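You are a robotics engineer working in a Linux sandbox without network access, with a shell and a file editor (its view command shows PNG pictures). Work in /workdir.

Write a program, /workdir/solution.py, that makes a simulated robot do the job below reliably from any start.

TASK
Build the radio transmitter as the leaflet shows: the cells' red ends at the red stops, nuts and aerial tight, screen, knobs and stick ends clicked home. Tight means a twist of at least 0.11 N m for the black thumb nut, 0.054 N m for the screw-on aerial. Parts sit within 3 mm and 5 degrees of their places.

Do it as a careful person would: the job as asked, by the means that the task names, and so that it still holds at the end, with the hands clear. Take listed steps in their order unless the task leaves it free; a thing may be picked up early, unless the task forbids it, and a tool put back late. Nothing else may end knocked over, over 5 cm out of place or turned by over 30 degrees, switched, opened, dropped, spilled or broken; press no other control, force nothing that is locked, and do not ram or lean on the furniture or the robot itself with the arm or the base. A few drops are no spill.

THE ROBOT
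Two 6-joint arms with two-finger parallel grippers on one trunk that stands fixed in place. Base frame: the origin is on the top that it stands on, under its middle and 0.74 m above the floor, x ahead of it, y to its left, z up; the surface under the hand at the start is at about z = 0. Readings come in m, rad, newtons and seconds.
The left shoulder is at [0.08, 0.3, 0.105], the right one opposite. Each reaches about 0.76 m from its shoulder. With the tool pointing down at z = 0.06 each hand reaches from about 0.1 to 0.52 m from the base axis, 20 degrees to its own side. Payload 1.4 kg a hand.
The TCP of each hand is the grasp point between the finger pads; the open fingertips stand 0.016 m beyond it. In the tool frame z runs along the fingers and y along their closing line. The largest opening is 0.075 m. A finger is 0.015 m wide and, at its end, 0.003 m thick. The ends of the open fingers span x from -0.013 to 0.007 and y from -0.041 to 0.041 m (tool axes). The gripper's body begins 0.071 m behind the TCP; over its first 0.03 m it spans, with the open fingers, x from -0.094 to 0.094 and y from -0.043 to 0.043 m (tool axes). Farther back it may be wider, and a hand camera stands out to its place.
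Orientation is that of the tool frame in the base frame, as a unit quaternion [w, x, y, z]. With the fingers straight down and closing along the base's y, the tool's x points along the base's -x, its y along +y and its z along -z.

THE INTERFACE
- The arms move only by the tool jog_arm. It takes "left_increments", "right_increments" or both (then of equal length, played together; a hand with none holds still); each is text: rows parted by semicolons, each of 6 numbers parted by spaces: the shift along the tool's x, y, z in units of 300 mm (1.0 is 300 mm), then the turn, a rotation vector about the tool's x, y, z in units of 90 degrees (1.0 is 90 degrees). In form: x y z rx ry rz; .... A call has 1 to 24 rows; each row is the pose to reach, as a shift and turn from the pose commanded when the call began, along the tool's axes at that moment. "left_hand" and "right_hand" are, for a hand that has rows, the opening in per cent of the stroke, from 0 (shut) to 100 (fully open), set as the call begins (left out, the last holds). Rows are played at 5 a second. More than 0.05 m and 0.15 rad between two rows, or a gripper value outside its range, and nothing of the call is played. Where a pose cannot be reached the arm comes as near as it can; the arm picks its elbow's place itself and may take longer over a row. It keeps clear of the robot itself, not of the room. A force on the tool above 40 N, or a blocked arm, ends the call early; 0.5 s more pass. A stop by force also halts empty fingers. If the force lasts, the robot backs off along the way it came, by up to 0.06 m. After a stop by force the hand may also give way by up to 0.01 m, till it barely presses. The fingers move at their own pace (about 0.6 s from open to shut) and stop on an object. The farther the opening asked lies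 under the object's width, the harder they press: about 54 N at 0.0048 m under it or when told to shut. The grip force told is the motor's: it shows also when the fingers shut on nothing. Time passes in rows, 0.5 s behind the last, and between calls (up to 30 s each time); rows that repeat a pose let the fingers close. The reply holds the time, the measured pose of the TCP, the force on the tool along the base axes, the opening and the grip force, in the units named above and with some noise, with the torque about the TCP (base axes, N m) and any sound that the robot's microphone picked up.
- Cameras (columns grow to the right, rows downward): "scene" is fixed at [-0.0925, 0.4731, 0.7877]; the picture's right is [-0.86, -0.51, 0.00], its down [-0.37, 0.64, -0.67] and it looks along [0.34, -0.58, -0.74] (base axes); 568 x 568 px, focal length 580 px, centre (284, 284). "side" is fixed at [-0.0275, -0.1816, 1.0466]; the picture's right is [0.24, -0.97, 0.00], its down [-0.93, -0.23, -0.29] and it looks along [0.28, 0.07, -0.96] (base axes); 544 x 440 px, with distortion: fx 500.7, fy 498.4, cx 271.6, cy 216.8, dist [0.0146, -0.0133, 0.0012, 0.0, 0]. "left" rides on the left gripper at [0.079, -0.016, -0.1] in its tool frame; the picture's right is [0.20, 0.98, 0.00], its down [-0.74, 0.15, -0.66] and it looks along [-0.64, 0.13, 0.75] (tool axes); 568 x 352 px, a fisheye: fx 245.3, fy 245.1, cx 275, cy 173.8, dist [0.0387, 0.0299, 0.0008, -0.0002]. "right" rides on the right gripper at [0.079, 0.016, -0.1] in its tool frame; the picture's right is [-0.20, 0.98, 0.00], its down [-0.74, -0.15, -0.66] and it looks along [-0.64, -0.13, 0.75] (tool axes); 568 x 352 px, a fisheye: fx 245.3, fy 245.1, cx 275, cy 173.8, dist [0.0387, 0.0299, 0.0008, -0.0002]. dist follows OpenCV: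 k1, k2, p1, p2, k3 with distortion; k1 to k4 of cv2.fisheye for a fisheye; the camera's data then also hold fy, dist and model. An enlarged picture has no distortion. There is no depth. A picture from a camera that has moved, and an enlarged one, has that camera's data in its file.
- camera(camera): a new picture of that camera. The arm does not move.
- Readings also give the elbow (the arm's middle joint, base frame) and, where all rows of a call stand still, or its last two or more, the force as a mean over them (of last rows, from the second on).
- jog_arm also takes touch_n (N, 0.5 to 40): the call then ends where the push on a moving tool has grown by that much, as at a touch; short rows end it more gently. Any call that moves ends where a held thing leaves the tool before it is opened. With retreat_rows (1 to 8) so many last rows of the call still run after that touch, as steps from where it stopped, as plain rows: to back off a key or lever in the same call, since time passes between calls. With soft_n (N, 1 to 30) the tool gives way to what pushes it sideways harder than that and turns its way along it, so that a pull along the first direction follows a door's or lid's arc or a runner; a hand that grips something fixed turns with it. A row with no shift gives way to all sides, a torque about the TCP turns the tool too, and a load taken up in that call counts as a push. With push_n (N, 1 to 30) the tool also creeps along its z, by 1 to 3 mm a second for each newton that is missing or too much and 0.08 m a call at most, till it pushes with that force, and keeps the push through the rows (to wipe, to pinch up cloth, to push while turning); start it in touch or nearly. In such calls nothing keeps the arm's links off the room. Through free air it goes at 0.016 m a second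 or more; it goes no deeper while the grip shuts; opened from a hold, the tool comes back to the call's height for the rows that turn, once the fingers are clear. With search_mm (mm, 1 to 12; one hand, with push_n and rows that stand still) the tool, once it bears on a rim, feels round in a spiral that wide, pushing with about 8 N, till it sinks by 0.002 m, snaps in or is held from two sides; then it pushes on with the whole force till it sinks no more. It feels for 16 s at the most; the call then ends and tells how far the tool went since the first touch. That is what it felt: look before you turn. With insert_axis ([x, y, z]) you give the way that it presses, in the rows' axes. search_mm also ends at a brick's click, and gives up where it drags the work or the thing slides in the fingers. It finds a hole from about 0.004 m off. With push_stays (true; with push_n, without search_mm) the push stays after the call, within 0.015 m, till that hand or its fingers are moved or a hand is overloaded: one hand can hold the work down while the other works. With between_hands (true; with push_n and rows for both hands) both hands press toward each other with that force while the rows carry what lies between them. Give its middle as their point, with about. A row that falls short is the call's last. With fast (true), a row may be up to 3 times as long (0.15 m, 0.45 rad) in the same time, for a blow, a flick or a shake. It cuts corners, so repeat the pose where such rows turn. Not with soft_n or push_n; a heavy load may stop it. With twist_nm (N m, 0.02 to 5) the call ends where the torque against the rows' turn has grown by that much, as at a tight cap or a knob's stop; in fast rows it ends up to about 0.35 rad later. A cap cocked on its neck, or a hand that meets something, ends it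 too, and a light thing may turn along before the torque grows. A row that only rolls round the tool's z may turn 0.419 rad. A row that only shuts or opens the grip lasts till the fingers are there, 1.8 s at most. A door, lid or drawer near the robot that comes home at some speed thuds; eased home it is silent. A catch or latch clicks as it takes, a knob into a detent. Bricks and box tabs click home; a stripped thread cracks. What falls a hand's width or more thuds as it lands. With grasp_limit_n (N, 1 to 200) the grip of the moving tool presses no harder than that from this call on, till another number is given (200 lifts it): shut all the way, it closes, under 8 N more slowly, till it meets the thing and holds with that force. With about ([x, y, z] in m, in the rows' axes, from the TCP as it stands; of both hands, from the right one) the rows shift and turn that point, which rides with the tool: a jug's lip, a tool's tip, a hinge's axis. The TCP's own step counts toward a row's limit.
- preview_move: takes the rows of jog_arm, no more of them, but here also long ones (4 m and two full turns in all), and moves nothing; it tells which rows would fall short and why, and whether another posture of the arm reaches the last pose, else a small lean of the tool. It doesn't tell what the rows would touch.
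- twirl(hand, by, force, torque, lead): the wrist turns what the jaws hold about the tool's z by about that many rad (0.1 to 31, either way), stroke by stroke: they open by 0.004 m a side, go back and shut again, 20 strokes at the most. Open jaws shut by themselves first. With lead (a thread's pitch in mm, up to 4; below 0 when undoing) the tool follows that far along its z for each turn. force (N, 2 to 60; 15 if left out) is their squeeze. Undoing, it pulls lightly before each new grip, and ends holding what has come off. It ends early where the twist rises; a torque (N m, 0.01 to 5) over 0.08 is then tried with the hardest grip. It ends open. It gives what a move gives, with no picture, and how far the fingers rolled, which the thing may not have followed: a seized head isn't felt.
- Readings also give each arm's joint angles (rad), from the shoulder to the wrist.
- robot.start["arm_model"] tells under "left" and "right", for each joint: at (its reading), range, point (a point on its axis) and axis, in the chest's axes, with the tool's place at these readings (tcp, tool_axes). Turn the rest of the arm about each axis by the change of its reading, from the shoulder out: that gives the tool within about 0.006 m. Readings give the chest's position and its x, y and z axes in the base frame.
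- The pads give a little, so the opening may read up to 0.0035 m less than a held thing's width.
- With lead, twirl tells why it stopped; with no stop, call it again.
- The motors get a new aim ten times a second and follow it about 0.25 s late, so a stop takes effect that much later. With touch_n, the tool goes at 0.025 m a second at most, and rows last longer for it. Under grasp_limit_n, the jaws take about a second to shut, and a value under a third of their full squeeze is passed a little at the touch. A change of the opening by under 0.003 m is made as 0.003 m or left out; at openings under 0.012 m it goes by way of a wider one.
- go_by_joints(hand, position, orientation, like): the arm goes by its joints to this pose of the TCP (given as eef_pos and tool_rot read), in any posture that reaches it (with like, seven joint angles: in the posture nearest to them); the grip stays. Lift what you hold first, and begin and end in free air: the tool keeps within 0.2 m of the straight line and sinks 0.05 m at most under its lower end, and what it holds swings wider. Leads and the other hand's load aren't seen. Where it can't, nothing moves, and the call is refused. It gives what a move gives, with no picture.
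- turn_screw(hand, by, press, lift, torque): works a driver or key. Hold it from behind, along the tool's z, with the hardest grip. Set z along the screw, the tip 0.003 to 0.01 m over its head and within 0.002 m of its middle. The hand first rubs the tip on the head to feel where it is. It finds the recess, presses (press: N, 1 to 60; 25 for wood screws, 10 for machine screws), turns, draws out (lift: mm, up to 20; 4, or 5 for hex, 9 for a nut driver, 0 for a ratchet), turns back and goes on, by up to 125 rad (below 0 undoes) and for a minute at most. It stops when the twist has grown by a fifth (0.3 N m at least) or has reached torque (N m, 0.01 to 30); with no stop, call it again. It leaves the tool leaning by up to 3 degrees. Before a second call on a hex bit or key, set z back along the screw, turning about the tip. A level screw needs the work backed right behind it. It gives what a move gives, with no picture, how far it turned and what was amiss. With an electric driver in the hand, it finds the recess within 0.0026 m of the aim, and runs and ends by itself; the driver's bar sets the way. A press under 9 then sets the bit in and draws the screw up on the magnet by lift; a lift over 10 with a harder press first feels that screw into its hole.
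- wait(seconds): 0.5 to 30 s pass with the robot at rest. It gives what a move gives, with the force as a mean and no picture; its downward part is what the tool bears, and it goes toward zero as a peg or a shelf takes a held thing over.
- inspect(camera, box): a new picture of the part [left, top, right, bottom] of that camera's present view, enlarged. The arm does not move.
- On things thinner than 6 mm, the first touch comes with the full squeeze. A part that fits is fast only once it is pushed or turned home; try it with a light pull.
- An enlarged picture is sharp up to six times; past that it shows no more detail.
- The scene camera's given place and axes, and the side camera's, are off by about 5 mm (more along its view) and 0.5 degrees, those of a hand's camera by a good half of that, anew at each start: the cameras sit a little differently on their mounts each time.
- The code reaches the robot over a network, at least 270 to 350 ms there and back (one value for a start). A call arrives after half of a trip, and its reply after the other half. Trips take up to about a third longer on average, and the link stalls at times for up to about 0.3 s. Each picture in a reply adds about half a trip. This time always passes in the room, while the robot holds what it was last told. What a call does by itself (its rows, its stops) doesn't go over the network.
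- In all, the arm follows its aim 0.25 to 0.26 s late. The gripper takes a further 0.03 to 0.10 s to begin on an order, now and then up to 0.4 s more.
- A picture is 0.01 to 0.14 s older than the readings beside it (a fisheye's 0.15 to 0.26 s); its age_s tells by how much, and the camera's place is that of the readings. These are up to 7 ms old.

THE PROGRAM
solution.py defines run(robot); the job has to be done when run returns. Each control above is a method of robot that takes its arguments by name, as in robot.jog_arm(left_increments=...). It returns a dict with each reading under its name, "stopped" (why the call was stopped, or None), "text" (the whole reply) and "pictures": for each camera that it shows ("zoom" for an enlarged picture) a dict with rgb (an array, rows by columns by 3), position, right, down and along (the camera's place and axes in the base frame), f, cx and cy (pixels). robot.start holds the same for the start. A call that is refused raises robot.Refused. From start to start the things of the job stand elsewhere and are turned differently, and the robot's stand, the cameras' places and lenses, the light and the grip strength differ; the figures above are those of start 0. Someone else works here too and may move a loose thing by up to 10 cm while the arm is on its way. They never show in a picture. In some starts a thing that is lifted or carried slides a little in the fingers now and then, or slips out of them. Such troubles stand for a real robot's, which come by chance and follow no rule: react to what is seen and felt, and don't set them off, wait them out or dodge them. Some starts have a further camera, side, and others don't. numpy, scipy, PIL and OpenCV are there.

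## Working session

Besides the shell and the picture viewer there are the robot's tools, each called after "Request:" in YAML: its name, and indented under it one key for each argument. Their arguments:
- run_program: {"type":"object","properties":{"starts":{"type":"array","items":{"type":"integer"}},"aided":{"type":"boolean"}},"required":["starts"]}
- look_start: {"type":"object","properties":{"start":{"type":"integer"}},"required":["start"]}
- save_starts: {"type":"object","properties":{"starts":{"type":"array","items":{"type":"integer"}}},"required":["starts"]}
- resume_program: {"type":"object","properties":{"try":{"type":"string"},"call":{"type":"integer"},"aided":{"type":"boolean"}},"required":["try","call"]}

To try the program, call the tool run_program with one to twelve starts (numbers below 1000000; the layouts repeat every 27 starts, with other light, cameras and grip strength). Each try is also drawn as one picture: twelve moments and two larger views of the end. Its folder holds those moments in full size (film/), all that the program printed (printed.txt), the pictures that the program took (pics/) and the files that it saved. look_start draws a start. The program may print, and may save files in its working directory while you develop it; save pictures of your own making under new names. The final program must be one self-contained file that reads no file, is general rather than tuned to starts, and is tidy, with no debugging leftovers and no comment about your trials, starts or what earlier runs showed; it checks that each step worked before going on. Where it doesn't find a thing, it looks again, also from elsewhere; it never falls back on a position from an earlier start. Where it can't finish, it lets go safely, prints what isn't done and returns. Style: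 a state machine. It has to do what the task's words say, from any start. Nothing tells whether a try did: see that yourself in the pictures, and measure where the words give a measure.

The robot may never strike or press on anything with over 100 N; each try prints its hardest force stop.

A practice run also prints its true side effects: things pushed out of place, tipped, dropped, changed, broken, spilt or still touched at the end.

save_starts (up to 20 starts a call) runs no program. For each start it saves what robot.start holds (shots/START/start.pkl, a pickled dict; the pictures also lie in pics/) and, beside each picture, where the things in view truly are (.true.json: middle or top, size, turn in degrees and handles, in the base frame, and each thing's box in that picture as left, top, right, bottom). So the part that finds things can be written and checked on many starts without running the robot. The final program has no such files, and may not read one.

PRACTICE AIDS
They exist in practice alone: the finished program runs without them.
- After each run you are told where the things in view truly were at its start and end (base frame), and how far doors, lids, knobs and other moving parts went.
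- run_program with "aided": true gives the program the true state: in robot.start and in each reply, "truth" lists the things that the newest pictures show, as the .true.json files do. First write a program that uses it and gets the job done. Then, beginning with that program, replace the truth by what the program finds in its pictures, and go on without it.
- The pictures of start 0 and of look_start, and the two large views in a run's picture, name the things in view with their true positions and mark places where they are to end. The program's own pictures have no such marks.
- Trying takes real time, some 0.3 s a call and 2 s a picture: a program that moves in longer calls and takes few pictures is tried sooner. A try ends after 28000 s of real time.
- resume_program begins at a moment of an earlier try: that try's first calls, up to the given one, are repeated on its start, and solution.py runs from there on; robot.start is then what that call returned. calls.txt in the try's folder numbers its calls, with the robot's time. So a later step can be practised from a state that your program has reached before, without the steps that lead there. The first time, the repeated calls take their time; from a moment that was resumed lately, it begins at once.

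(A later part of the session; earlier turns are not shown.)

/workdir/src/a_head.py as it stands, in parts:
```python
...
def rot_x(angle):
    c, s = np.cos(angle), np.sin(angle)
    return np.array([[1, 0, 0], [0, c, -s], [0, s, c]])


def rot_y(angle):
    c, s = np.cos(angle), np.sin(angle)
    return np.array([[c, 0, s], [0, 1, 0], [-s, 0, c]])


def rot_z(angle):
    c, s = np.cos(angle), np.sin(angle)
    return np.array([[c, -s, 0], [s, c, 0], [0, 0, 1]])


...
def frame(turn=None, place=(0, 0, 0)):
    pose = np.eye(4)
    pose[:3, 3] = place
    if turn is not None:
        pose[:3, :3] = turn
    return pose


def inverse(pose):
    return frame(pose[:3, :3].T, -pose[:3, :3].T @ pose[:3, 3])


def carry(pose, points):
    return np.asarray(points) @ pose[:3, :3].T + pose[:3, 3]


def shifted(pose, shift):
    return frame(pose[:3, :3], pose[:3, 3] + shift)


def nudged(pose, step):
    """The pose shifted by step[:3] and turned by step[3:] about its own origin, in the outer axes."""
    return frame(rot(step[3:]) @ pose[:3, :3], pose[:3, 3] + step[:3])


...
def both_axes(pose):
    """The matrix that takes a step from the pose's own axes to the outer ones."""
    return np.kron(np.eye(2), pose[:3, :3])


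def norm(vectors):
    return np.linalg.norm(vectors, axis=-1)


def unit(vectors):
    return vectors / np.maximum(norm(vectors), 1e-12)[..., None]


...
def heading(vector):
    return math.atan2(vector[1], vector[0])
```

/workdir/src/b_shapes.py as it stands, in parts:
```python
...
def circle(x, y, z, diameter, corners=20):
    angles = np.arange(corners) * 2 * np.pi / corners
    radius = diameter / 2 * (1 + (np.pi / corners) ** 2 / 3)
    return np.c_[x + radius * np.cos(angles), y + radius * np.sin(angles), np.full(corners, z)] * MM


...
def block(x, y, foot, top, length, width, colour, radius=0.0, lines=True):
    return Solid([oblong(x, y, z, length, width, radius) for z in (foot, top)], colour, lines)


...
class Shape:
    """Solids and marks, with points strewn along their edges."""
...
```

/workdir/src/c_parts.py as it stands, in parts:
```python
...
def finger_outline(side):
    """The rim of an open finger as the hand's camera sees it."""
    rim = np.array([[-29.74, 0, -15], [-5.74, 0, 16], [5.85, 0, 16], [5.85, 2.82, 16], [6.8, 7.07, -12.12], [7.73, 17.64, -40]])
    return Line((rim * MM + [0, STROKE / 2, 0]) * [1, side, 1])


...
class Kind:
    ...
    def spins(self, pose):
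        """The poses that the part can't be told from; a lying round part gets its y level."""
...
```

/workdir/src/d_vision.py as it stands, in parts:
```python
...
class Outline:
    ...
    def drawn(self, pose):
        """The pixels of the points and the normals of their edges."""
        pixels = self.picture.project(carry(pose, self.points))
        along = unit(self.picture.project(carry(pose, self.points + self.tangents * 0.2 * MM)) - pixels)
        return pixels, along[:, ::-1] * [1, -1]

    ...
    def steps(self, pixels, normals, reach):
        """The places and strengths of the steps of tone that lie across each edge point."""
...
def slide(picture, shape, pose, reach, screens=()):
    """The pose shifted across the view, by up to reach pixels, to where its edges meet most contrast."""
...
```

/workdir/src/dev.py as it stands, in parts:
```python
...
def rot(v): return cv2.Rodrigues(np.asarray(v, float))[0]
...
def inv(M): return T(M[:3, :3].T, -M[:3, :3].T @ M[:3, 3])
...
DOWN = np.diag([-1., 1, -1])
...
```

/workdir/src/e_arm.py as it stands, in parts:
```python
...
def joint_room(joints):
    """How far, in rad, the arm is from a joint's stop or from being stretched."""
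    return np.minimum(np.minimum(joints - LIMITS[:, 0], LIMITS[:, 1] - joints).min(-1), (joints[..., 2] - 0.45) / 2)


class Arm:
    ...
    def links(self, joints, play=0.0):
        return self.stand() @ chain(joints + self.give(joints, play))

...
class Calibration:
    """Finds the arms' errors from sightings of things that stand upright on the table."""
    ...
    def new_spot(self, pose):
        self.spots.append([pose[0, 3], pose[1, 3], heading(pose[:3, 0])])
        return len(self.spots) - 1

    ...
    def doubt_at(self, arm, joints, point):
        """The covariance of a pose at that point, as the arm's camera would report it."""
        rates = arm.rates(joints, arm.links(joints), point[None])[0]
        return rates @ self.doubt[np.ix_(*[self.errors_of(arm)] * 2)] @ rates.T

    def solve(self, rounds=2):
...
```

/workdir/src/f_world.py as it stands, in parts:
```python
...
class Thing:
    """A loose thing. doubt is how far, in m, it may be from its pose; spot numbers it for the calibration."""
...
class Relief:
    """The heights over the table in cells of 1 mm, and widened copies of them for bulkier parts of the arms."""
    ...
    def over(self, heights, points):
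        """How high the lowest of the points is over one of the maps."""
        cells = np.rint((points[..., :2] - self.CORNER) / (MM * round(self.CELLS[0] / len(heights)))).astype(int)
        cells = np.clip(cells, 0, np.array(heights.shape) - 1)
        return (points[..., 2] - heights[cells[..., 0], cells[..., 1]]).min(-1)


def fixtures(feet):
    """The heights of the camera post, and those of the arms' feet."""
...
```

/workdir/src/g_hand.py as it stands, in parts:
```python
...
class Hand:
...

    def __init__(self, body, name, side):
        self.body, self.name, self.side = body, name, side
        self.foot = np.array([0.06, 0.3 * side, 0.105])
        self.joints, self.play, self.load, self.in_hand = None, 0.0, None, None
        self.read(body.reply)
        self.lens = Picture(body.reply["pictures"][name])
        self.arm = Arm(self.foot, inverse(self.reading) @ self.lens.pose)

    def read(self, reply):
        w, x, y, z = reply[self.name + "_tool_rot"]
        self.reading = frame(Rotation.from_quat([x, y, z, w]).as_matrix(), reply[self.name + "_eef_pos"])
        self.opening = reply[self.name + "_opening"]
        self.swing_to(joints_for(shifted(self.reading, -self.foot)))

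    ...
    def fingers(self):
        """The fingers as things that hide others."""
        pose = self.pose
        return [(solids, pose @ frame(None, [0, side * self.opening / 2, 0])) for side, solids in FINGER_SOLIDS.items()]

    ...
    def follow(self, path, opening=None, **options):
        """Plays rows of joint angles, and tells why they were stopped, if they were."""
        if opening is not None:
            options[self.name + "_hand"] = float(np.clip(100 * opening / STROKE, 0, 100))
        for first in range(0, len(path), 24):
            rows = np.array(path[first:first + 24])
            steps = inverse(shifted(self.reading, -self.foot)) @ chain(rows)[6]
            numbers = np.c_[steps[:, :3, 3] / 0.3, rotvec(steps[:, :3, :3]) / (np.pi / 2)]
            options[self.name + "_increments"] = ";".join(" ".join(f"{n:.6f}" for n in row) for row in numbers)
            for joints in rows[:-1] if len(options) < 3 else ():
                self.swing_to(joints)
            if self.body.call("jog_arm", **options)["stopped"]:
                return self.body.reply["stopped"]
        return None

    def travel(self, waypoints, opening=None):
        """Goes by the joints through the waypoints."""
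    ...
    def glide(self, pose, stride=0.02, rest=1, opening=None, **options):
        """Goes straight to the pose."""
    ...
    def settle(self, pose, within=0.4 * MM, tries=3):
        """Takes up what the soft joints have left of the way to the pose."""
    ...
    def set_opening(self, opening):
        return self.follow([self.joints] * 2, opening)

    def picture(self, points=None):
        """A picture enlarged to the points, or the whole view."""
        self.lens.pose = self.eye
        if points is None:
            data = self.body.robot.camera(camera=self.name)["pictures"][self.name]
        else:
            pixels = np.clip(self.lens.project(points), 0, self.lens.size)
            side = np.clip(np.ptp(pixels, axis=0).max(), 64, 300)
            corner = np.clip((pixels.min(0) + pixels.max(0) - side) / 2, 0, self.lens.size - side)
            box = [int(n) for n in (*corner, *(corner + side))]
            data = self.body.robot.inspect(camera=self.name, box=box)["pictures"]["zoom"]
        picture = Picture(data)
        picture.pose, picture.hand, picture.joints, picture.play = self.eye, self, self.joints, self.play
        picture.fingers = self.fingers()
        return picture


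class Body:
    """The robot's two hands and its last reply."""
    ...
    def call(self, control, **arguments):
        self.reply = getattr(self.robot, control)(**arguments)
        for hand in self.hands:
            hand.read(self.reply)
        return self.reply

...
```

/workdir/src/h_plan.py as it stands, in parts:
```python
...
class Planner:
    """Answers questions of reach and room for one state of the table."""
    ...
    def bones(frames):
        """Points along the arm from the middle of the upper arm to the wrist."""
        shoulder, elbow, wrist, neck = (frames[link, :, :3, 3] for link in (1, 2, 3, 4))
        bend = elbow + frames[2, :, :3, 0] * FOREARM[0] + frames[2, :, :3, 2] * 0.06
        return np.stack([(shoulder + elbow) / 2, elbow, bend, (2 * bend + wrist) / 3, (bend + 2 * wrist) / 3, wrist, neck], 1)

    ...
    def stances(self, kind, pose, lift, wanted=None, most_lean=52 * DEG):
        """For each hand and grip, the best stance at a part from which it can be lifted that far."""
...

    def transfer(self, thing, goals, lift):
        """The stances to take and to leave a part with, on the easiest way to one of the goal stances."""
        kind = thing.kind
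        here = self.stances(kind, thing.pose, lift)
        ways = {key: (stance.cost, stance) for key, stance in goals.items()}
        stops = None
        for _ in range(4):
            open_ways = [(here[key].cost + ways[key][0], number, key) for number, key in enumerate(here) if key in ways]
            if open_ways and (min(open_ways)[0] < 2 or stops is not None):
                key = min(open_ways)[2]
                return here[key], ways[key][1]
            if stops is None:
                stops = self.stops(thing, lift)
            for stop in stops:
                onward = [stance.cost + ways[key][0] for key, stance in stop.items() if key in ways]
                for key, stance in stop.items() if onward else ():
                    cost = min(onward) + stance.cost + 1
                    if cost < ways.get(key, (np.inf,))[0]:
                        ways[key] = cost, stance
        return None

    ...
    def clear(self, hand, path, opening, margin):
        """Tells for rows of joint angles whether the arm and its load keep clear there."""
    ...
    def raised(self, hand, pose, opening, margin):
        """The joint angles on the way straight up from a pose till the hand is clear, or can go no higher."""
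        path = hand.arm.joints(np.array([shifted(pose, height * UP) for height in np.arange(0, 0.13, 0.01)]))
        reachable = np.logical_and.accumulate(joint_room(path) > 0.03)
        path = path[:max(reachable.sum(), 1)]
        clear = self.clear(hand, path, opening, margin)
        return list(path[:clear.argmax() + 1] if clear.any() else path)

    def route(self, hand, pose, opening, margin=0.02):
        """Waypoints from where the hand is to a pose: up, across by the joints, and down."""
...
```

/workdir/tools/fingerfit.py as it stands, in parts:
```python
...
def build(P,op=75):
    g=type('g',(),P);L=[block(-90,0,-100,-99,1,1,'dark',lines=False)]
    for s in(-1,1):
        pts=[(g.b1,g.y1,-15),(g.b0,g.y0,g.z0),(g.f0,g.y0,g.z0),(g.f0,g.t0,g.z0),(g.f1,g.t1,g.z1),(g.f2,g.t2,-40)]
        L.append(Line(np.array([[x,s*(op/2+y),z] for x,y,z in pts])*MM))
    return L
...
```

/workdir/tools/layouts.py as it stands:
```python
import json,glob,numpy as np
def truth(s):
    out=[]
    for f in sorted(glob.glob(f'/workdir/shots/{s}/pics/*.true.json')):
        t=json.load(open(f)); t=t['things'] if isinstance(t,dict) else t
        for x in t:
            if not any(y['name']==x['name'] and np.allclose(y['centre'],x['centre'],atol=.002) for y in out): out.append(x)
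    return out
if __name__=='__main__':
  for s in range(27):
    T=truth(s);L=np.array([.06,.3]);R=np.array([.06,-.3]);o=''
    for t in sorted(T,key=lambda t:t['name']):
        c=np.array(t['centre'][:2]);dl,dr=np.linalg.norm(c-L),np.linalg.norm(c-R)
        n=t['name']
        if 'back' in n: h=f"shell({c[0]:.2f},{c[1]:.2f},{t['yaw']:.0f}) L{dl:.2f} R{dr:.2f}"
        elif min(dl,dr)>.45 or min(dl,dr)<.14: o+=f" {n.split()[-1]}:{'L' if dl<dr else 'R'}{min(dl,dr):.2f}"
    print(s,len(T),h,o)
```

```bash
cd /workdir; cat > src/i_look.py <<'E'


# ---------------------------------------------------------------- measuring things with the hands' cameras

FINGER_RIMS = Shape([finger_outline(-1), finger_outline(1), block(-44, 0, -82, -68, 76, 90, "dark", lines=False)], 0.4)
FIRM = 0.42


def spread_of(shifts, turns, axes=None):
    """The covariance of a pose from spreads in mm and degrees along the axes of a pose."""
    turn = np.eye(6) if axes is None else both_axes(axes)
    return turn @ np.diag(np.r_[np.array(shifts) * MM, np.array(turns) * DEG] ** 2) @ turn.T


def about(covariance, lever):
    """The covariance of a pose, taken at a point that lies a lever from its origin."""
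    move = np.eye(6)
    move[:3, 3:] = np.cross(lever, np.eye(3))
    return move @ covariance @ move.T


def levelled(kind, pose):
    """The pose of a thing at rest on the table that is nearest to a measured one."""
    if pose[2, 2] > 0.8:
        return frame(rot_z(heading(pose[:3, 0])), pose[:3, 3] * [1, 1, 0])
    return pose


def trim_camera(hand):
    """Finds where the camera sits on the hand from the open fingers, and tells whether they showed well."""
    picture = hand.picture(carry(hand.pose, FINGER_RIMS.points[FINGER_RIMS.points[:, 2] > -0.012] * [1, 1.3, 1]))
    picture.pose = hand.arm.mount
    start, _ = slide(picture, FINGER_RIMS, np.eye(4), 40)
    fit = Fit(picture, FINGER_RIMS, start, spread_of([3, 3, 3], [0.3, 0.3, 0.4]), reaches=(8, 6, 4, 2, 2))
    if fit.score > 0.7:
        hand.arm.mount = inverse(fit.pose) @ hand.arm.mount
    return fit.score > 0.7


def match(picture, shape, pose, covariance, screens, yaws=(0,)):
    """The best fit of a shape that is expected at about the pose."""
    eye, middle = picture.pose[:3, 3], carry(pose, shape.middle)
    scale = picture.focal[0] / norm(middle - eye)
    reach = 3 * scale * np.linalg.eigvalsh(covariance[:3, :3])[-1] ** 0.5
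    starts = []
    for yaw in yaws:
        start = frame(rot_z(yaw), middle) @ shifted(pose, -middle)
        start, worth = slide(picture, shape, start, int(np.clip(reach, 6, 110)), screens)
        moved = carry(start, shape.middle)
        if covariance[2, 2] < 0.3 * covariance[0, 0] and moved[2] < eye[2] - 0.3 * norm(moved - eye):
            start = shifted(start, (moved - eye) * (middle[2] - moved[2]) / (moved[2] - eye[2]))
        starts.append((worth, start))
    starts = [start for _, start in sorted(starts, key=lambda pair: -pair[0])[:2]]
    fits = [Fit(picture, shape, start, covariance, screens, (12, 8, 5, 3, 2) if reach > 30 else (6, 4, 2)) for start in starts]
    if reach < 30:
        fits.append(Fit(picture, shape, pose, covariance, screens, (8, 5, 3, 2)))
    return max(fits, key=lambda fit: fit.score)


class Sight:
    """Measures the things on the table and in the hands, and keeps the arms calibrated by what it sees."""

    def __init__(self, body, things):
        self.body, self.things = body, things
        self.calibration = Calibration([hand.arm for hand in body.hands])

    def screens(self, picture, thing):
        """What may hide a part of the thing."""
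        others = [other for other in self.things if other is not thing and norm(other.middle - thing.middle) < 0.2]
        hand = picture.hand
        held = [(hand.load.shape.solids, picture.tool @ hand.in_hand)] if hand.load else []
        return picture.fingers + held + [(other.shape.solids, other.pose) for other in others]

    def locate(self, picture, thing, learn=True):
        """Moves the thing to where the picture shows it, and tells whether it does."""
        reach = thing.doubt / MM
        swing = min(thing.doubt / (0.6 * thing.kind.size), 0.35)
        upright = abs(thing.pose[2, 2]) > 0.8
        own = spread_of([reach, reach, 0.3 if upright else 1], [0.15 if upright else 3] * 2 + [swing / DEG + 0.5])
        covariance = own + 4 * self.calibration.doubt_at(picture.hand.arm, picture.joints, thing.pose[:3, 3])
        step = 5 * MM / thing.kind.size
        yaws = (0,) if upright and not thing.kind.turns else np.arange(-int(2 * swing / step), int(2 * swing / step) + 1) * step
        fit = match(picture, thing.shape, thing.pose, covariance, self.screens(picture, thing), yaws)
        if fit.score < FIRM:
            return False
        thing.pose, thing.doubt = fit.pose, 1.5 * MM
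        if learn and thing.kind.turns and thing.pose[2, 2] > 0.95 and fit.score > 0.6:
            self.learn(picture, thing, fit)
        return True

    def learn(self, picture, thing, fit):
        if thing.spot is None:
            thing.spot = self.calibration.new_spot(fit.pose)
        large = thing.kind.size > 0.1
        ray = unit(fit.pose[:3, 3] - picture.pose[:3, 3])
        covariance = np.linalg.inv(fit.weight + 1e-3 * np.eye(6)) / 2 + spread_of([0.2] * 3, [0.06 if large else 0.5] * 3)
        covariance[:3, :3] += np.outer(ray, ray) * ((0.2 if large else 1) * MM) ** 2
        axes, seen = both_axes(picture.pose), inverse(picture.pose) @ fit.pose
        self.calibration.add(picture.hand.arm, picture.joints, picture.play, thing.spot, seen, axes.T @ covariance @ axes)
        self.calibration.solve(4)
        self.renew(picture)
        thing.pose = picture.pose @ seen

    @staticmethod
    def renew(picture):
        """Gives a picture the pose that the present calibration tells."""
        arm = picture.hand.arm
        tool = arm.links(picture.joints, picture.play)[6, 0]
        picture.fingers = [(solids, tool @ inverse(picture.tool) @ place) for solids, place in picture.fingers]
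        picture.tool, picture.pose = tool, tool @ arm.camera()

    def weigh_load(self, picture, slack=1.0):
        """Measures how the load sits between the fingers, and tells whether it is still there."""
        hand, tool = picture.hand, picture.tool
        expected, shape = tool @ hand.anchor, hand.load.shape
        lever = expected[:3, 3] - carry(tool, [0, 0, 12 * MM])
        snug = about(spread_of([0.8 * slack, 0.3, 0.5 * slack], [0.7, 1.5 * slack, 0.7], tool), lever)
        loose = about(spread_of([2.5, 0.3, 4], [1, 12, 1], tool), lever)
        fit = Fit(picture, shape, expected, snug, picture.fingers, (6, 4, 2, 2))
        miss = gap(fit.pose, expected)
        if fit.score < 0.6 or miss @ np.linalg.solve(snug, miss) > 16:
            pivot = tool @ frame(None, [0, 0, 12 * MM])
            tries = [match(picture, shape, pivot @ frame(rot_y(swing * DEG)) @ inverse(pivot) @ expected, loose, picture.fingers)
                     for swing in (0, -8, 8, -20, 20)]
            best = max(tries, key=lambda other: other.score)
            if best.score > max(fit.score + 0.05, FIRM):
                fit, hand.anchor = best, inverse(tool) @ best.pose
        if fit.score < 0.8 * FIRM:
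            return False
        hand.in_hand = inverse(tool) @ fit.pose
        return True

    def views(self, hand, planner, point, distance, margin):
        """Joint angles with which the hand's camera has a point at that distance, beyond the fingertips."""
        camera = hand.arm.camera()
        aim = carry(camera, np.array([0, -math.sin(0.32), math.cos(0.32)]) * distance)
        outward = heading(point - hand.foot)
        tools = []
        for roll, lean, tilt in itertools.product(np.arange(-140, 141, 20), (-55, -40, -25, -10, 5, 20, 35), (-25, 0, 25)):
            turn = rot_z(outward + roll * DEG) @ DOWN @ rot_y(lean * DEG) @ rot_x(tilt * DEG)
            tools.append(frame(turn, point - turn @ aim))
        joints = hand.arm.joints(np.array(tools))
        joints = joints[joint_room(joints) > 0.08]
        return joints[planner.clear(hand, joints, hand.opening, margin)] if len(joints) else joints

    def gain(self, hand, joints, point):
        """How much a sighting of the point from there would tell about the arm."""
        doubt = self.calibration.doubt_at(hand.arm, joints, point)
        return np.linalg.slogdet(np.eye(6) + np.linalg.solve(spread_of([0.4] * 3, [0.12] * 3), doubt))[1]
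E
python - <<'E'
s=open('/workdir/src/g_hand.py').read()
s=s.replace("picture.fingers = self.fingers()","picture.tool, picture.fingers = self.pose, self.fingers()")
s=s.replace("self.joints, self.play, self.load, self.in_hand = None, 0.0, None, None","self.joints, self.play = None, 0.0\n        self.load, self.in_hand, self.anchor = None, None, None")
open('/workdir/src/g_hand.py','w').write(s)
E
cat > src/m_job.py <<'E'


# ---------------------------------------------------------------- the job

class Unfinished(Exception):
    """The job can't go on."""


class Job:
    """The state machine: each state does its work, checks it, and returns the next state."""

    def __init__(self, robot):
        self.body = Body(robot)
        self.things = []
        self.sight = Sight(self.body, self.things)
        self.post, self.plates = fixtures([hand.foot for hand in self.body.hands])
        self.room = self.cautious_room(70 * MM)
        self.back, self.seated, self.steps = None, [], list(STEPS)
        self.thing, self.taking, self.leaving, self.final = None, None, None, False
        self.tries = 0

    def run(self):
        state = self.wake
        while state:
            state = state()

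    # ------------------------------------------------------------ moving about

    def cautious_room(self, blanket):
        x, y = np.indices(Relief.CELLS, np.float32) * MM + Relief.CORNER[:, None, None].astype(np.float32)
        wall = min(-0.42, self.body.hands[1].pose[1, 3] - 0.1)
        return np.maximum(np.where(y < wall, Relief.TALL, np.clip(3 * (x - 0.49), blanket, 0.3)), self.post).astype(np.float32)

    def planner(self, without=None):
        return Planner(self.body.hands, Relief(self.room, self.plates, [thing for thing in self.things if thing is not without]))

    def go(self, hand, pose, opening=None, planner=None):
        """Brings the hand to a pose by a clear way, and tells whether it got there."""
        planner = planner or self.planner()
        width = hand.opening if opening is None else max(opening, hand.opening)
        way = planner.route(hand, pose, width)
        if way is None and self.park(self.body.other(hand)):
            way = planner.route(hand, pose, width)
        return way is not None and not hand.travel(way, opening)

    def park(self, hand):
        """Folds the arm away over its own side, and tells whether it had to move."""
        folded = np.array([0.1 * hand.side, -0.1, 1.6, 1.4, 0, np.clip(hand.joints[5], -0.5, 0.5)])
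        if np.abs(hand.joints - folded)[:5].max() < 0.1:
            return False
        way = self.planner().route(hand, hand.arm.links(folded)[6, 0], hand.opening)
        return way is not None and not hand.travel(way)

    def visit(self, hand, views, costs, planner):
        for number in np.argsort(costs)[:6]:
            if self.go(hand, hand.arm.links(views[number])[6, 0], planner=planner):
                return True
        return False

    def look_at(self, hand, thing):
        """Looks at a thing from where the hand is."""
        spread = 3 * thing.doubt + 6 * MM + 2 * self.sight.calibration.doubt_at(hand.arm, hand.joints, thing.middle)[:3, :3].trace() ** 0.5
        corners = carry(thing.pose, thing.shape.corners)
        return self.sight.locate(hand.picture(corners + unit(corners - thing.middle) * spread), thing)

    def view(self, hand, thing):
        """Looks at a thing from a good viewpoint."""
        planner = self.planner()
        views = self.sight.views(hand, planner, thing.middle, 0.17 + 0.4 * thing.kind.size, 0.02)
        if not len(views):
            return False
        eyes = (hand.arm.links(views)[6] @ hand.arm.camera())[:, :3, 3]
        costs = 0.2 * np.abs(views - hand.joints).sum(1) + 3 * np.abs(unit(eyes - thing.middle)[:, 2] - 0.93)
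        return self.visit(hand, views, costs, planner) and self.look_at(hand, thing)

    # ------------------------------------------------------------ getting to know the arms and the table

    def wake(self):
        for hand in self.body.hands:
            trim_camera(hand)
        return self.calibrate

    def calibrate(self):
        marks = [thing for thing in self.things if thing.kind in (BACK, FACE)]
        for hand in self.body.hands:
            self.park(self.body.other(hand))
            planner, seen = self.planner(), 0
            for attempt in range(14):
                options = [(mark, joints) for mark in marks for distance in ((0.24, 0.32) if seen > 1 else (0.32, 0.4))
                           for joints in self.sight.views(hand, planner, mark.middle, distance, 0.015 if seen > 1 else 0.04)[attempt % 3::3]]
                if seen == 8 or not options:
                    break
                costs = [0.25 * np.abs(joints - hand.joints).sum() - self.sight.gain(hand, joints, mark.middle) for mark, joints in options]
                for number in np.argsort(costs)[:6]:
                    mark, joints = options[number]
                    if self.go(hand, hand.arm.links(joints)[6, 0], planner=planner):
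                        seen += self.look_at(hand, mark)
                        for other in marks:
                            if other.spot is not None:
                                x, y, yaw = self.sight.calibration.spots[other.spot]
                                other.pose = frame(rot_z(yaw), [x, y, 0])
                        break
        return self.survey

    def survey(self):
        return self.stage

    # ------------------------------------------------------------ the steps of the leaflet

    def stage(self):
        return self.choose

    def seat_of(self, step):
        return self.back.pose @ step.seat

    def choose(self):
        """Picks the next step's part, and how to bring it to its seat."""
        if not self.steps:
            return self.withdraw
        step = self.steps[0]
        self.tries += 1
        if self.tries > 12:
            raise Unfinished("the " + step.kind.name + " would not go in")
        loose = [thing for thing in self.things if thing.kind is step.kind]
        self.thing = min(loose, key=lambda thing: (thing is not self.thing, norm(thing.middle - self.seat_of(step)[:3, 3])))
        if self.thing.doubt > 6 * MM:
            hand = min(self.body.hands, key=lambda hand: norm(hand.foot - self.thing.middle))
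            if not self.view(hand, self.thing):
                return self.choose
        planner = self.planner(self.thing)
        goals = planner.stances(step.kind, self.seat_of(step), step.rise + 0.03, most_lean=DEG if step.finish else 25 * DEG)
        way = planner.transfer(self.thing, goals, 0.045)
        if way is None:
            raise Unfinished("no way to bring the " + step.kind.name + " to its place")
        self.taking, self.leaving = way
        self.final = self.leaving in goals.values()
        return self.grasp

    def grasp(self):
        hand, thing, stance = self.taking.hand, self.thing, self.taking
        spin = inverse(thing.pose) @ stance.part
        self.park(self.body.other(hand))
        for _ in range(3):
            tool = thing.pose @ spin @ stance.grip.pose
            top = carry(thing.pose, thing.shape.corners)[:, 2].max()
            lowest = carry(tool, FINGER_ENDS.at(stance.opening))[:, 2].min()
            lift = min(top - lowest, 0.025) + 0.012
            before = thing.pose
            if not self.go(hand, shifted(tool, lift * UP), stance.opening):
                return self.choose
            if not self.look_at(hand, thing):
                thing.doubt = 0.02
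                return self.choose
            if norm(gap(thing.pose, before)[:3]) < 6 * MM:
                break
        part = thing.pose @ spin
        tool = part @ stance.grip.pose
        hand.glide(shifted(tool, lift * UP), rest=0)
        hand.glide(shifted(tool, 1.5 * MM * UP), stride=0.006, touch_n=15)
        hand.settle(tool)
        held = inverse(hand.pose) @ part
        hand.follow([hand.joints] * 5, 0)
        if abs(hand.opening - stance.grip.width + 1.5 * MM) > 3.5 * MM:
            hand.set_opening(stance.opening)
            hand.glide(shifted(hand.pose, lift * UP))
            return self.choose
        hand.anchor = hand.in_hand = self.squared(held, stance.grip)
        hand.load = thing
        self.things.remove(thing)
        hand.glide(shifted(hand.pose, 0.025 * UP), stride=0.01)
        if not self.sight.weigh_load(hand.picture(self.framing(hand))):
            raise Unfinished("lost")
        return self.align if self.final else self.set_down

    @staticmethod
    def squared(held, grip):
        """How a part sits in the hand once the pads have centred and squared it."""
        nominal = inverse(grip.pose)
        pivot = np.array([0, 0, 12 * MM])
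        miss = gap(shifted(held, -pivot) @ inverse(shifted(nominal, -pivot)), np.eye(4)) * [1, 0, 1, 0, 1, 0]
        return frame(None, pivot) @ nudged(np.eye(4), miss) @ shifted(nominal, -pivot)

    @staticmethod
    def framing(hand, *others):
        pose = hand.pose @ hand.in_hand
        corners = carry(pose, hand.load.shape.corners)
        return np.vstack([corners + unit(corners - carry(pose, hand.load.shape.middle)) * 0.012, *others])

    def set_down(self):
        """Stands the load on the table."""
        hand, thing, stance = self.leaving.hand, self.thing, self.leaving
        if not self.go(hand, shifted(stance.part, 0.02 * UP) @ inverse(hand.in_hand)):
            raise Unfinished("no way")
        if not self.sight.weigh_load(hand.picture(self.framing(hand))):
            raise Unfinished("lost")
        tool = stance.part @ inverse(hand.in_hand)
        hand.glide(shifted(tool, 3 * MM * UP), stride=0.008)
        hand.glide(shifted(tool, -0.5 * MM * UP), stride=0.002, touch_n=8)
        self.release(hand, stance.opening)
        self.things.append(thing)
        self.look_at(hand, thing)
        return self.choose

    def release(self, hand, opening):
        hand.load.put(hand.pose @ hand.in_hand, 3 * MM)
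        hand.load = None
        hand.follow([hand.joints] * 2, opening)
        hand.glide(shifted(hand.pose, 0.03 * UP), stride=0.008)

    def align(self):
        """Holds the load just over its guide."""
        hand, step, stance = self.leaving.hand, self.steps[0], self.leaving
        spin = inverse(self.seat_of(step)) @ stance.part

        def tool_at(height):
            return shifted(self.seat_of(step), height * self.back.pose[:3, 2]) @ spin @ inverse(hand.in_hand)

        planner = self.planner()
        hover = planner.raised(hand, tool_at(step.rise + 6 * MM), hand.opening, 6 * MM)[-1]
        if not self.go(hand, hand.arm.links(hover)[6, 0], planner=planner):
            raise Unfinished("no way")
        self.back.doubt, self.back.spot = 3 * MM, None
        for attempt in range(5):
            around = carry(self.seat_of(step), circle(0, 0, 0, 70, 8)) + [0, 0, step.rise]
            picture = hand.picture(self.framing(hand, around))
            if not self.sight.weigh_load(picture) or not self.sight.locate(picture, self.back):
                raise Unfinished("can't see")
            target = tool_at(step.rise + 2 * MM)
            miss = gap(target @ hand.in_hand, hand.pose @ hand.in_hand)
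            note("miss", miss * SC)
            if norm(miss[:2]) < 0.4 * MM and abs(miss[2]) < 1.5 * MM:
                break
            if attempt == 0:
                hand.glide(shifted(target, -miss[2] * UP), rest=0)
                hand.glide(target, stride=0.006, touch_n=15)
            hand.settle(target, 0.25 * MM)
        self.home = tool_at(0)
        return self.insert

    def insert(self):
        hand, step = self.leaving.hand, self.steps[0]
        hand.glide(shifted(self.home, -1 * MM * UP), stride=0.003, touch_n=10)
        note("left", gap(self.home, hand.pose) * SC)
        self.sight.weigh_load(hand.picture(self.framing(hand)), 2)
        return self.fasten

    def fasten(self):
        hand, step = self.leaving.hand, self.steps[0]
        if step.finish == "click":
            hand.follow([hand.joints] * 10, push_n=25)
            note("left", gap(self.home, hand.pose) * SC)
            self.sight.weigh_load(hand.picture(self.framing(hand)), 2)
        if step.finish == "screw":
            for _ in range(4):
                reply = self.body.call("twirl", hand=hand.name, by=15, lead=1.0, torque=0.15 if step.kind is NUT else 0.075)
                note("left", gap(self.home, hand.pose) * SC)
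                if reply["stopped"]:
                    break
        self.release(hand, self.leaving.opening)
        return self.check

    def check(self):
        hand, step, thing = self.leaving.hand, self.steps[0], self.thing
        picture = hand.picture(carry(self.seat_of(step), circle(0, 0, 0, 110, 8)))
        self.back.doubt, self.back.spot = 3 * MM, None
        self.things.append(thing)
        self.sight.locate(picture, self.back)
        self.things.remove(thing)
        seat = min(step.kind.spins(self.seat_of(step)), key=lambda pose: norm(gap(pose, thing.pose)[3:]))
        fit = match(picture, thing.shape, seat, spread_of([0.5, 0.5, 4], [3, 3, 1]), self.sight.screens(picture, thing))
        note("check", step.kind.name, fit.score, gap(fit.pose, seat) * SC)
        self.back.shape = Shape(self.back.shape.pieces + [piece.moved(step.seat) for piece in step.kind.shape.pieces], 1.2)
        self.steps.pop(0)
        self.tries = 0
        return self.choose

    def withdraw(self):
        for hand in self.body.hands:
            self.park(hand)


def run(robot):
    try:
        Job(robot).run()
    except Unfinished as reason:
        print("Not done:", reason)
E
cat > src/z_dev.py <<'E'


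# ================================================================ development only
import os, pickle, time, traceback
SC = np.array([1e3, 1e3, 1e3, 57.3, 57.3, 57.3])
np.set_printoptions(precision=2, suppress=True, linewidth=200)
DEV = dict(n=0, t0=time.time(), log=open('log.txt', 'w'), job=None, calls=0, pics=[])
def note(*a):
    j = DEV['job']
    print('%4d %6.1f' % (DEV['calls'], j.body.reply['time_s'] if j else 0), *[round(x, 3) if isinstance(x, float) else x for x in a], file=DEV['log'], flush=True)
def _wrap(owner, name):
    def deco(f):
        old = owner[name] if isinstance(owner, dict) else getattr(owner, name)
        new = lambda *a, **k: f(old, *a, **k)
        new.__name__ = name
        owner.__setitem__(name, new) if isinstance(owner, dict) else setattr(owner, name, new)
    return deco
@_wrap(Body, 'call')
def _(old, self, control, **k):
    DEV['calls'] += 1
    try: r = old(self, control, **k)
    except Exception as e:
        note('REFUSED', control, str(e)[:200]); raise
    h = k.get('hand') or ('left' if 'left_increments' in k else 'right')
    extra = {a: b for a, b in k.items() if 'increments' not in a}
    if r['stopped'] or len(extra) > (1 if h + '_hand' in extra else 0) or 'sound' in r['text'].lower() or h + '_hand' in extra:
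        txt = ' | '.join(l for l in r['text'].split('\n') if not l.startswith(('left_', 'right_', 'chest', 'time_s', 'truth')))
        note('  ', control, h, extra, 'F', r[h + '_force'], 'op', r[h + '_opening'], r[h + '_grip_force'], 'STOP' if r['stopped'] else '', txt[:420])
    return r
@_wrap(Hand, 'glide')
def _(old, self, pose, *a, **k):
    d = gap(pose, self.pose); r = old(self, pose, *a, **k); note('   glide', (d * SC)[:3], 'left', gap(pose, self.pose) * SC); return r
@_wrap(Hand, 'travel')
def _(old, self, way, *a, **k):
    r = old(self, way, *a, **k); note('   travel', self.name, len(way), 'q', self.joints, 'left', gap(self.arm.links(way[-1], self.play)[6, 0], self.pose) * SC); return r
def _flush():
    p = DEV.get('pic')
    if p is not None:
        os.makedirs('fits', exist_ok=True)
        im = (255 * (p.rgb / 255.) ** .75).astype(np.uint8); rec = []
        for (shape, fit), col in zip(p.drawn.values(), ((0, 255, 0), (255, 0, 255), (255, 255, 0), (0, 255, 255)) * 20):
            rec.append((getattr(shape, 'name', '?'), fit.pose, fit.score, fit.picture_pose))
            if hasattr(fit, 'outline'):
                keep = p.pose; p.pose = fit.picture_pose
                for u, v in np.clip(np.rint(fit.outline.drawn(fit.pose)[0]), 0, p.size - 1).astype(int): im[v, u] = col
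                p.pose = keep
        cv2.imwrite('fits/%03d.jpg' % p.number, im[..., ::-1], [1, 92])
        pickle.dump(dict(data=p.data, hand=p.hand.name, joints=p.joints, play=p.play, pose=p.pose, tool=p.tool, opening=p.opening, fits=rec, state=p.state, truth=p.truth, mount=p.hand.arm.mount, errors=p.hand.arm.errors), open('fits/%03d.pkl' % p.number, 'wb'))
    DEV['pic'] = None
@_wrap(Picture, '__init__')
def _(old, self, data):
    old(self, data); self.data = data; self.drawn = {}
@_wrap(Hand, 'picture')
def _(old, self, *a, **k):
    _flush(); DEV['calls'] += 1; DEV['n'] += 1
    p = DEV['pic'] = old(self, *a, **k); p.number = DEV['n']; p.opening = self.opening; p.state = DEV.get('state'); p.truth = DEV.get('truth'); return p
@_wrap(Fit, '__init__')
def _(old, self, picture, shape, *a, **k):
    old(self, picture, shape, *a, **k); self.picture_pose = picture.pose
    if id(shape) not in picture.drawn or picture.drawn[id(shape)][1].score < self.score: picture.drawn[id(shape)] = shape, self
for _k in list(globals().values()):
    if isinstance(_k, Kind): _k.shape.name = _k.name
@_wrap(globals(), 'trim_camera')
def _(old, hand):
    m = hand.arm.mount; r = old(hand); note('trim', hand.name, DEV['pic'].drawn[id(FINGER_RIMS)][1].score, gap(hand.arm.mount, m) * SC); return r
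@_wrap(Sight, 'locate')
def _(old, self, picture, thing, *a, **k):
    b = thing.pose; r = old(self, picture, thing, *a, **k); f = picture.drawn[id(thing.shape)][1]
    note(' pic', picture.number, 'locate', thing.kind.name, r, f.score, 'moved', gap(thing.pose, b) * SC, 'z %.1f tilt %.2f' % (thing.pose[2, 3] * 1e3, np.degrees(np.arccos(min(thing.pose[2, 2], 1))))); return r
@_wrap(Sight, 'weigh_load')
def _(old, self, picture, *a, **k):
    h = picture.hand; b = h.anchor; r = old(self, picture, *a, **k)
    note(' pic', picture.number, 'load', h.load.kind.name, r, picture.drawn[id(h.load.shape)][1].score, 'off', gap(h.in_hand, b) * SC, 'SLID' if h.anchor is not b else ''); return r
@_wrap(Planner, 'transfer')
def _(old, self, thing, goals, *a, **k):
    t = time.process_time(); r = old(self, thing, goals, *a, **k)
    note('plan', thing.kind.name, thing.middle, len(goals), '%.1fs' % (time.process_time() - t), r and [(s.hand.name, s.grip.lean, round(s.grip.width * 1e3), round(s.opening * 1e3), round(float(s.cost), 2), s.part[:3, 3]) for s in r]); return r
class _Robot:
    def __init__(s, r): s.r = r
    def __getattr__(s, n):
        f = getattr(s.r, n)
        if n not in ('camera', 'inspect'): return f
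        def g(**k):
            r = f(**k); DEV['truth'] = r.get('truth'); return r
        return g
def _run(self):
    DEV['job'] = self; state = DEV.get('first', lambda j: j.wake)(self)
    while state:
        DEV['state'] = state.__name__, self.steps[0].kind.name if self.steps else ''
        note('==', *DEV['state'], 'real %.0f cpu %.0f' % (time.time() - DEV['t0'], time.process_time()))
        if state.__name__ == 'choose': _checkpoint(self)
        if DEV.get('stop', lambda j, s: 0)(self, state.__name__): break
        state = state()
Job.run = _run
def _checkpoint(j):
    os.makedirs('ck', exist_ok=True); cal = j.sight.calibration
    pickle.dump(dict(reading=[h.reading for h in j.body.hands], arms=[(h.arm.mount, h.arm.errors, h.play, h.lens.data) for h in j.body.hands], sightings=[cal.sightings[a] for a in cal.arms], spots=cal.spots, doubt=cal.doubt,
        things=[(t.kind.name, t.pose, t.doubt, t.spot) for t in j.things], steps=[STEPS.index(s) for s in j.steps], extra=DEV.get('extra', lambda j: None)(j)), open('ck/%04d.pkl' % DEV['calls'], 'wb'))
_final = run
def run(robot):
    try: _final(_Robot(robot))
    except Exception:
        note(traceback.format_exc()); print(traceback.format_exc()[-600:])
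    _flush(); note('end real %.0f cpu %.0f' % (time.time() - DEV['t0'], time.process_time()))
E
cat > src/zz_aid.py <<'E'
KINDS = {k.name: k for k in list(globals().values()) if isinstance(k, Kind)}
def _first(j):
    for t in j.body.robot.start['truth']:
        n = t['name']; k = [v for w, v in (('back', BACK), ('face', FACE), ('board', BOARD), ('screen', SCREEN), ('cell', CELL), ('toggle', TOGGLE), ('module', MODULE), ('red', RED_GIMBAL), ('blue', BLUE_GIMBAL), ('nut', NUT), ('knob', KNOB), ('stick end', STICK_END)) if w in n][0]
        if k is CELL: pose = frame(rot_z(t['yaw'] * DEG) @ rot_y(np.pi / 2), t['centre'])
        elif k is STICK_END: pose = frame(rot_z(t['yaw'] * DEG), t['centre'][:2] + [0]) @ k.stances[1]
        else: pose = frame(rot_z(t['yaw'] * DEG), t['centre'][:2] + [0])
        j.things.append(Thing(k, pose, .008))
        if k is BACK: j.back = j.things[-1]
    return j.wake
DEV['first'] = _first
def _survey(self):
    self.room = self.cautious_room(0)
    for t in self.things: t.doubt = min(t.doubt, .005)
    return self.stage
_survey.__name__ = 'survey'; Job.survey = _survey
DEV['stop'] = lambda j, s: s == 'choose' and len(j.steps) <= len(STEPS) - 2
E
cat > tools/build.sh <<'E'
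#!/bin/bash
# build.sh [extra files]: final = src/[a-y]_*.py only
cd /workdir; cat src/[a-y]_*.py "$@" > solution.py; python -m py_compile solution.py && wc -l solution.py
E
chmod +x tools/build.sh; tools/build.sh src/z_dev.py src/zz_aid.py
cat > tools/fake.py <<'E'
"""a kinematic stand-in for the robot: no physics, blank pictures; vision is patched to agree"""
import sys,os,pickle,numpy as np
sys.path.insert(0,'/workdir');sys.path.insert(0,'/workdir/tools');os.makedirs('/tmp/fake',exist_ok=True);os.chdir('/tmp/fake')
import solution as S
from layouts import truth
class Fake:
    class Refused(Exception): pass
    def __init__(s,n):
        s.start=pickle.load(open(f'/workdir/shots/{n}/start.pkl','rb'));s.start['truth']=truth(n);s.r=dict(s.start);s.r['text']='';s.r['stopped']=None
    def jog_arm(s,**k):
        r=s.r=dict(s.r)
        for h in('left','right'):
            if h+'_increments' not in k: continue
            q=r[h+'_tool_rot'];A=S.frame(S.Rotation.from_quat(list(q[1:])+[q[0]]).as_matrix(),r[h+'_eef_pos']);P=A
            rows=k[h+'_increments'].split(';');assert len(rows)<=24
            for row in rows:
                v=np.array(row.split(),float);N=A@S.frame(S.rot(v[3:]*np.pi/2),v[:3]*.3);d=S.gap(N,P);P=N
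                if S.norm(d[:3])>.05 or S.norm(d[3:])>.15: raise s.Refused(str(d))
            q=S.Rotation.from_matrix(P[:3,:3]).as_quat();r[h+'_tool_rot']=[q[3],*q[:3]];r[h+'_eef_pos']=list(P[:3,3]);r['time_s']+=.2*len(rows)+.8
            if h+'_hand' in k: r[h+'_opening']=k[h+'_hand']*.00075 or S.DEV['job'].taking.grip.width-.001
        return r
    def twirl(s,**k): s.r=dict(s.r,stopped=None);return s.r
    def camera(s,camera): return s.start
    def inspect(s,camera,box):
        assert 0<=box[0]<box[2]<=568 and 0<=box[1]<box[3]<=352,box
        return {'pictures':{'zoom':s.start['pictures'][camera]}}
def init(self,picture,shape,pose,*a,**k):
    self.picture,self.pose,self.score,self.count,self.weight,self.picture_pose=picture,pose,.8,100,np.diag([1e7]*3+[1e5]*3),picture.pose;picture.drawn[id(shape)]=shape,self
S.Fit.__init__=init;S.slide=lambda picture,shape,pose,*a:(pose,1);S._flush=lambda:0
if __name__=='__main__':
    S.run(Fake(int(sys.argv[1])))
E
export OMP_NUM_THREADS=1 OPENBLAS_NUM_THREADS=1; time python tools/fake.py 0; cut -c1-220 /tmp/fake/log.txt | tail -50
```

```text
1702 solution.py
Not done: no way
   5    3.6  pic 3 locate face shell True 0.8 moved [-0.   -0.    0.   -0.    0.   -6.41] z 0.0 tilt 0.00
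   6    8.6    travel left 1 q [-1.08 -0.77  2.08  1.39  0.02  1.78] left [-0. -0.  0. -0. -0. -0.]
   7    8.6  pic 4 locate back shell True 0.8 moved [ 0.   -0.   -0.    0.    0.   -6.33] z -0.0 tilt 0.00
   9   15.6    travel left 2 q [-1.    0.28  1.63  1.14 -0.68 -1.42] left [ 0. -0. -0.  0.  0. -0.]
  10   15.6  pic 5 locate face shell True 0.8 moved [ 0.32 -0.55  0.04  0.03  0.14 -1.19] z 0.0 tilt 0.15
  11   19.2    travel left 4 q [-1.76 -0.86  2.18  1.4  -0.44 -1.51] left [-0. -0. -0.  0.  0. -0.]
  12   19.2  pic 6 locate back shell True 0.8 moved [ 0.2  -0.21  0.04  0.03 -0.05 -1.21] z 0.0 tilt 0.06
  13   23.0    travel left 1 q [-0.11 -0.41  2.2   0.82  0.53 -1.9 ] left [-0. -0.  0. -0. -0. -0.]
  14   23.0  pic 7 locate face shell True 0.8 moved [-0.32  0.5  -0.13  0.06 -0.05 -1.14] z -0.1 tilt 0.08
  15   25.2    travel left 2 q [-0.1  -0.72  2.57  1.13  0.72 -1.3 ] left [-0. -0.  0. -0. -0. -0.]
  16   25.2  pic 8 locate back shell True 0.8 moved [-0.17  0.16  0.04  0.01 -0.03 -1.17] z 0.0 tilt 0.03
  17   29.8    travel left 2 q [0.1  0.24 1.64 1.38 0.8  1.24] left [ 0.  0.  0. -0.  0.  0.]
  18   29.8  pic 9 locate face shell True 0.8 moved [ 0.08 -0.14  0.08 -0.03 -0.04 -1.27] z 0.1 tilt 0.05
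  19   31.8    travel left 2 q [-0.18  0.27  1.66  1.14  0.7   1.42] left [-0.  0. -0. -0.  0.  0.]
  20   31.8  pic 10 locate face shell True 0.8 moved [-0.04 -0.05  0.   -0.01 -0.05 -1.24] z 0.0 tilt 0.05
  21   35.2    travel left 2 q [ 0.1 -0.1  1.6  1.4 -0.   0.5] left [-0.  0.  0. -0. -0.  0.]
  22   37.8    travel right 1 q [0.89 0.04 1.36 1.3  0.   0.04] left [ 0. -0. -0. -0.  0.  0.]
  23   37.8  pic 11 locate face shell True 0.8 moved [-1.76  0.72  0.   -0.02  0.   -0.12] z 0.0 tilt 0.02
  24   40.8    travel right 1 q [ 0.12  0.28  1.48  1.31 -0.8  -1.91] left [-0.  0. -0. -0. -0. -0.]
  25   40.8  pic 12 locate face shell True 0.8 moved [-1.24 -0.18 -0.04 -0.11  0.12 -1.1 ] z -0.0 tilt 0.16
  26   44.2    travel right 2 q [ 1.24  0.64  1.19  1.22  0.6  -1.72] left [ 0. -0.  0.  0.  0. -0.]
  27   44.2  pic 13 locate face shell True 0.8 moved [-1.41 -0.04  0.02  0.02  0.02 -0.75] z 0.0 tilt 0.03
  28   46.4    travel right 1 q [ 1.29 -0.24  1.83  1.11 -0.   -1.74] left [-0.  0. -0. -0.  0. -0.]
  29   46.4  pic 14 locate back shell True 0.8 moved [-0.58  0.24  0.08  0.04 -0.04 -0.95] z 0.1 tilt 0.06
  30   51.4    travel right 1 q [ 0.96 -0.29  2.23  0.41  0.13  0.62] left [-0. -0.  0. -0.  0. -0.]
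  31   51.4  pic 15 locate face shell True 0.8 moved [-0.52  0.28 -0.05  0.08  0.06 -1.08] z -0.1 tilt 0.10
  32   54.6    travel right 1 q [ 0.66 -0.04  1.86  1.14 -0.72  1.36] left [-0.  0. -0.  0.  0.  0.]
  33   54.6  pic 16 locate back shell True 0.8 moved [-0.35 -0.01  0.09  0.01  0.06 -1.16] z 0.1 tilt 0.06
  34   56.2    travel right 1 q [ 0.73  0.4   1.63  1.17 -0.74  0.99] left [ 0.  0. -0.  0. -0.  0.]
  35   56.2  pic 17 locate back shell True 0.8 moved [-0.14 -0.05  0.03 -0.01  0.03 -1.18] z 0.0 tilt 0.03
  36   58.0    travel right 1 q [ 0.61  0.59  1.13  1.16 -0.36  0.9 ] left [ 0.  0. -0. -0.  0. -0.]
  37   58.0  pic 18 locate face shell True 0.8 moved [-0.11 -0.02  0.03  0.01  0.01 -1.16] z 0.0 tilt 0.01
  37   58.0 == survey board real 3 cpu 4
  37   58.0 == stage board real 3 cpu 4
  37   58.0 == choose board real 3 cpu 4
  37   58.0 plan board [0.47 0.2  0.02] 12 0.9s [('left', -38, 12, 26, 0.21, array([0.47, 0.2 , 0.  ])), ('left', -38, 12, 26, 0.21, array([0.26, 0.44, 0.  ]))]
  37   58.0 == grasp board real 4 cpu 5
  38   60.8    travel right 1 q [-0.1 -0.1  1.6  1.4 -0.   0.5] left [ 0. -0. -0. -0. -0.  0.]
  39   63.2    jog_arm left {'left_hand': 34.86666666666667} F [0.6, 0.5, -0.1] op 0.026 0.0  
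  39   63.2    travel left 1 q [-0.26  0.19  2.    0.3  -0.13 -0.17] left [ 0. -0. -0. -0. -0. -0.]
  40   63.2  pic 19 locate board True 0.8 moved [-0.02 -0.02 -0.    0.    0.   -6.07] z -0.0 tilt 0.00
  41   64.4    glide [-0.06  0.23  0.  ] left [ 0.  0.  0. -0. -0. -0.]
  42   66.6    jog_arm left {'touch_n': 15} F [0.6, 0.5, -0.1] op 0.026 0.0  
  42   66.6    glide [  0.    0.  -35.5] left [-0.01 -0.03  0.    0.   -0.   -0.  ]
  43   67.6    glide [-0.01 -0.03 -1.5 ] left [-0.01 -0.03  0.    0.   -0.   -0.  ]
  44   69.4    jog_arm left {'left_hand': 0.0} F [0.6, 0.5, -0.1] op 0.011 0.0  
  45   71.0    glide [ 0.  0. 25.] left [ 0.01  0.02  0.   -0.   -0.    0.  ]
  46   71.0  pic 20 load board True 0.8 off [-0.  0.  0. -0.  0. -0.] 
  46   71.0 == set_down board real 4 cpu 5
  46   71.0 end real 5 cpu 6
real	0m5.970s
user	0m5.508s
sys	0m0.251s
```

```bash
cd /workdir; export OMP_NUM_THREADS=1 OPENBLAS_NUM_THREADS=1; cat > /tmp/d.py <<'E'
import sys;sys.path.insert(0,'/workdir/tools')
from fake import *
S.run(Fake(0));j=S.DEV['job'];h=j.leaving.hand;P=j.planner()
pose=S.shifted(j.leaving.part,.02*S.UP)@S.inverse(h.in_hand)
for p in (h.pose,pose):
    R=np.array(P.raised(h,p,h.opening,.004));print(R, P.clear(h,R,h.opening,.004))
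    F=h.arm.links(R);print(P.relief.over(P.relief.wide,P.bones(F)), P.bones(F)[0])
E
python /tmp/d.py
```

```text
Not done: no way
[[-0.24  0.2   2.04  0.24 -0.05 -0.07]
 [-0.24  0.19  2.02  0.28 -0.05 -0.07]
 [-0.24  0.17  1.99  0.32 -0.05 -0.07]
 [-0.24  0.16  1.96  0.36 -0.05 -0.07]
 [-0.24  0.15  1.93  0.4  -0.05 -0.07]
 [-0.24  0.14  1.9   0.44 -0.05 -0.07]
 [-0.24  0.13  1.87  0.48 -0.05 -0.07]
 [-0.24  0.13  1.84  0.52 -0.05 -0.07]
 [-0.24  0.12  1.8   0.56 -0.05 -0.07]
 [-0.24  0.12  1.77  0.6  -0.05 -0.07]
 [-0.24  0.12  1.73  0.64 -0.05 -0.07]
 [-0.24  0.12  1.69  0.68 -0.05 -0.07]
 [-0.24  0.12  1.65  0.72 -0.05 -0.07]] [False False False False False False False False False False False False False]
[0.2  0.21 0.22 0.23 0.23 0.23 0.23 0.23 0.23 0.23 0.23 0.23 0.23] [[0.1  0.29 0.23]
 [0.13 0.29 0.36]
 [0.21 0.27 0.37]
 [0.25 0.25 0.34]
 [0.3  0.24 0.3 ]
 [0.35 0.23 0.26]
 [0.39 0.22 0.2 ]]
[[ 0.52 -0.56  2.66  0.4  -0.18 -0.22]] [ True]
[0.2] [[ 0.01  0.28  0.21]
 [-0.05  0.25  0.33]
 [ 0.02  0.29  0.35]
 [ 0.07  0.31  0.32]
 [ 0.12  0.34  0.29]
 [ 0.16  0.36  0.26]
 [ 0.2   0.39  0.2 ]]
```

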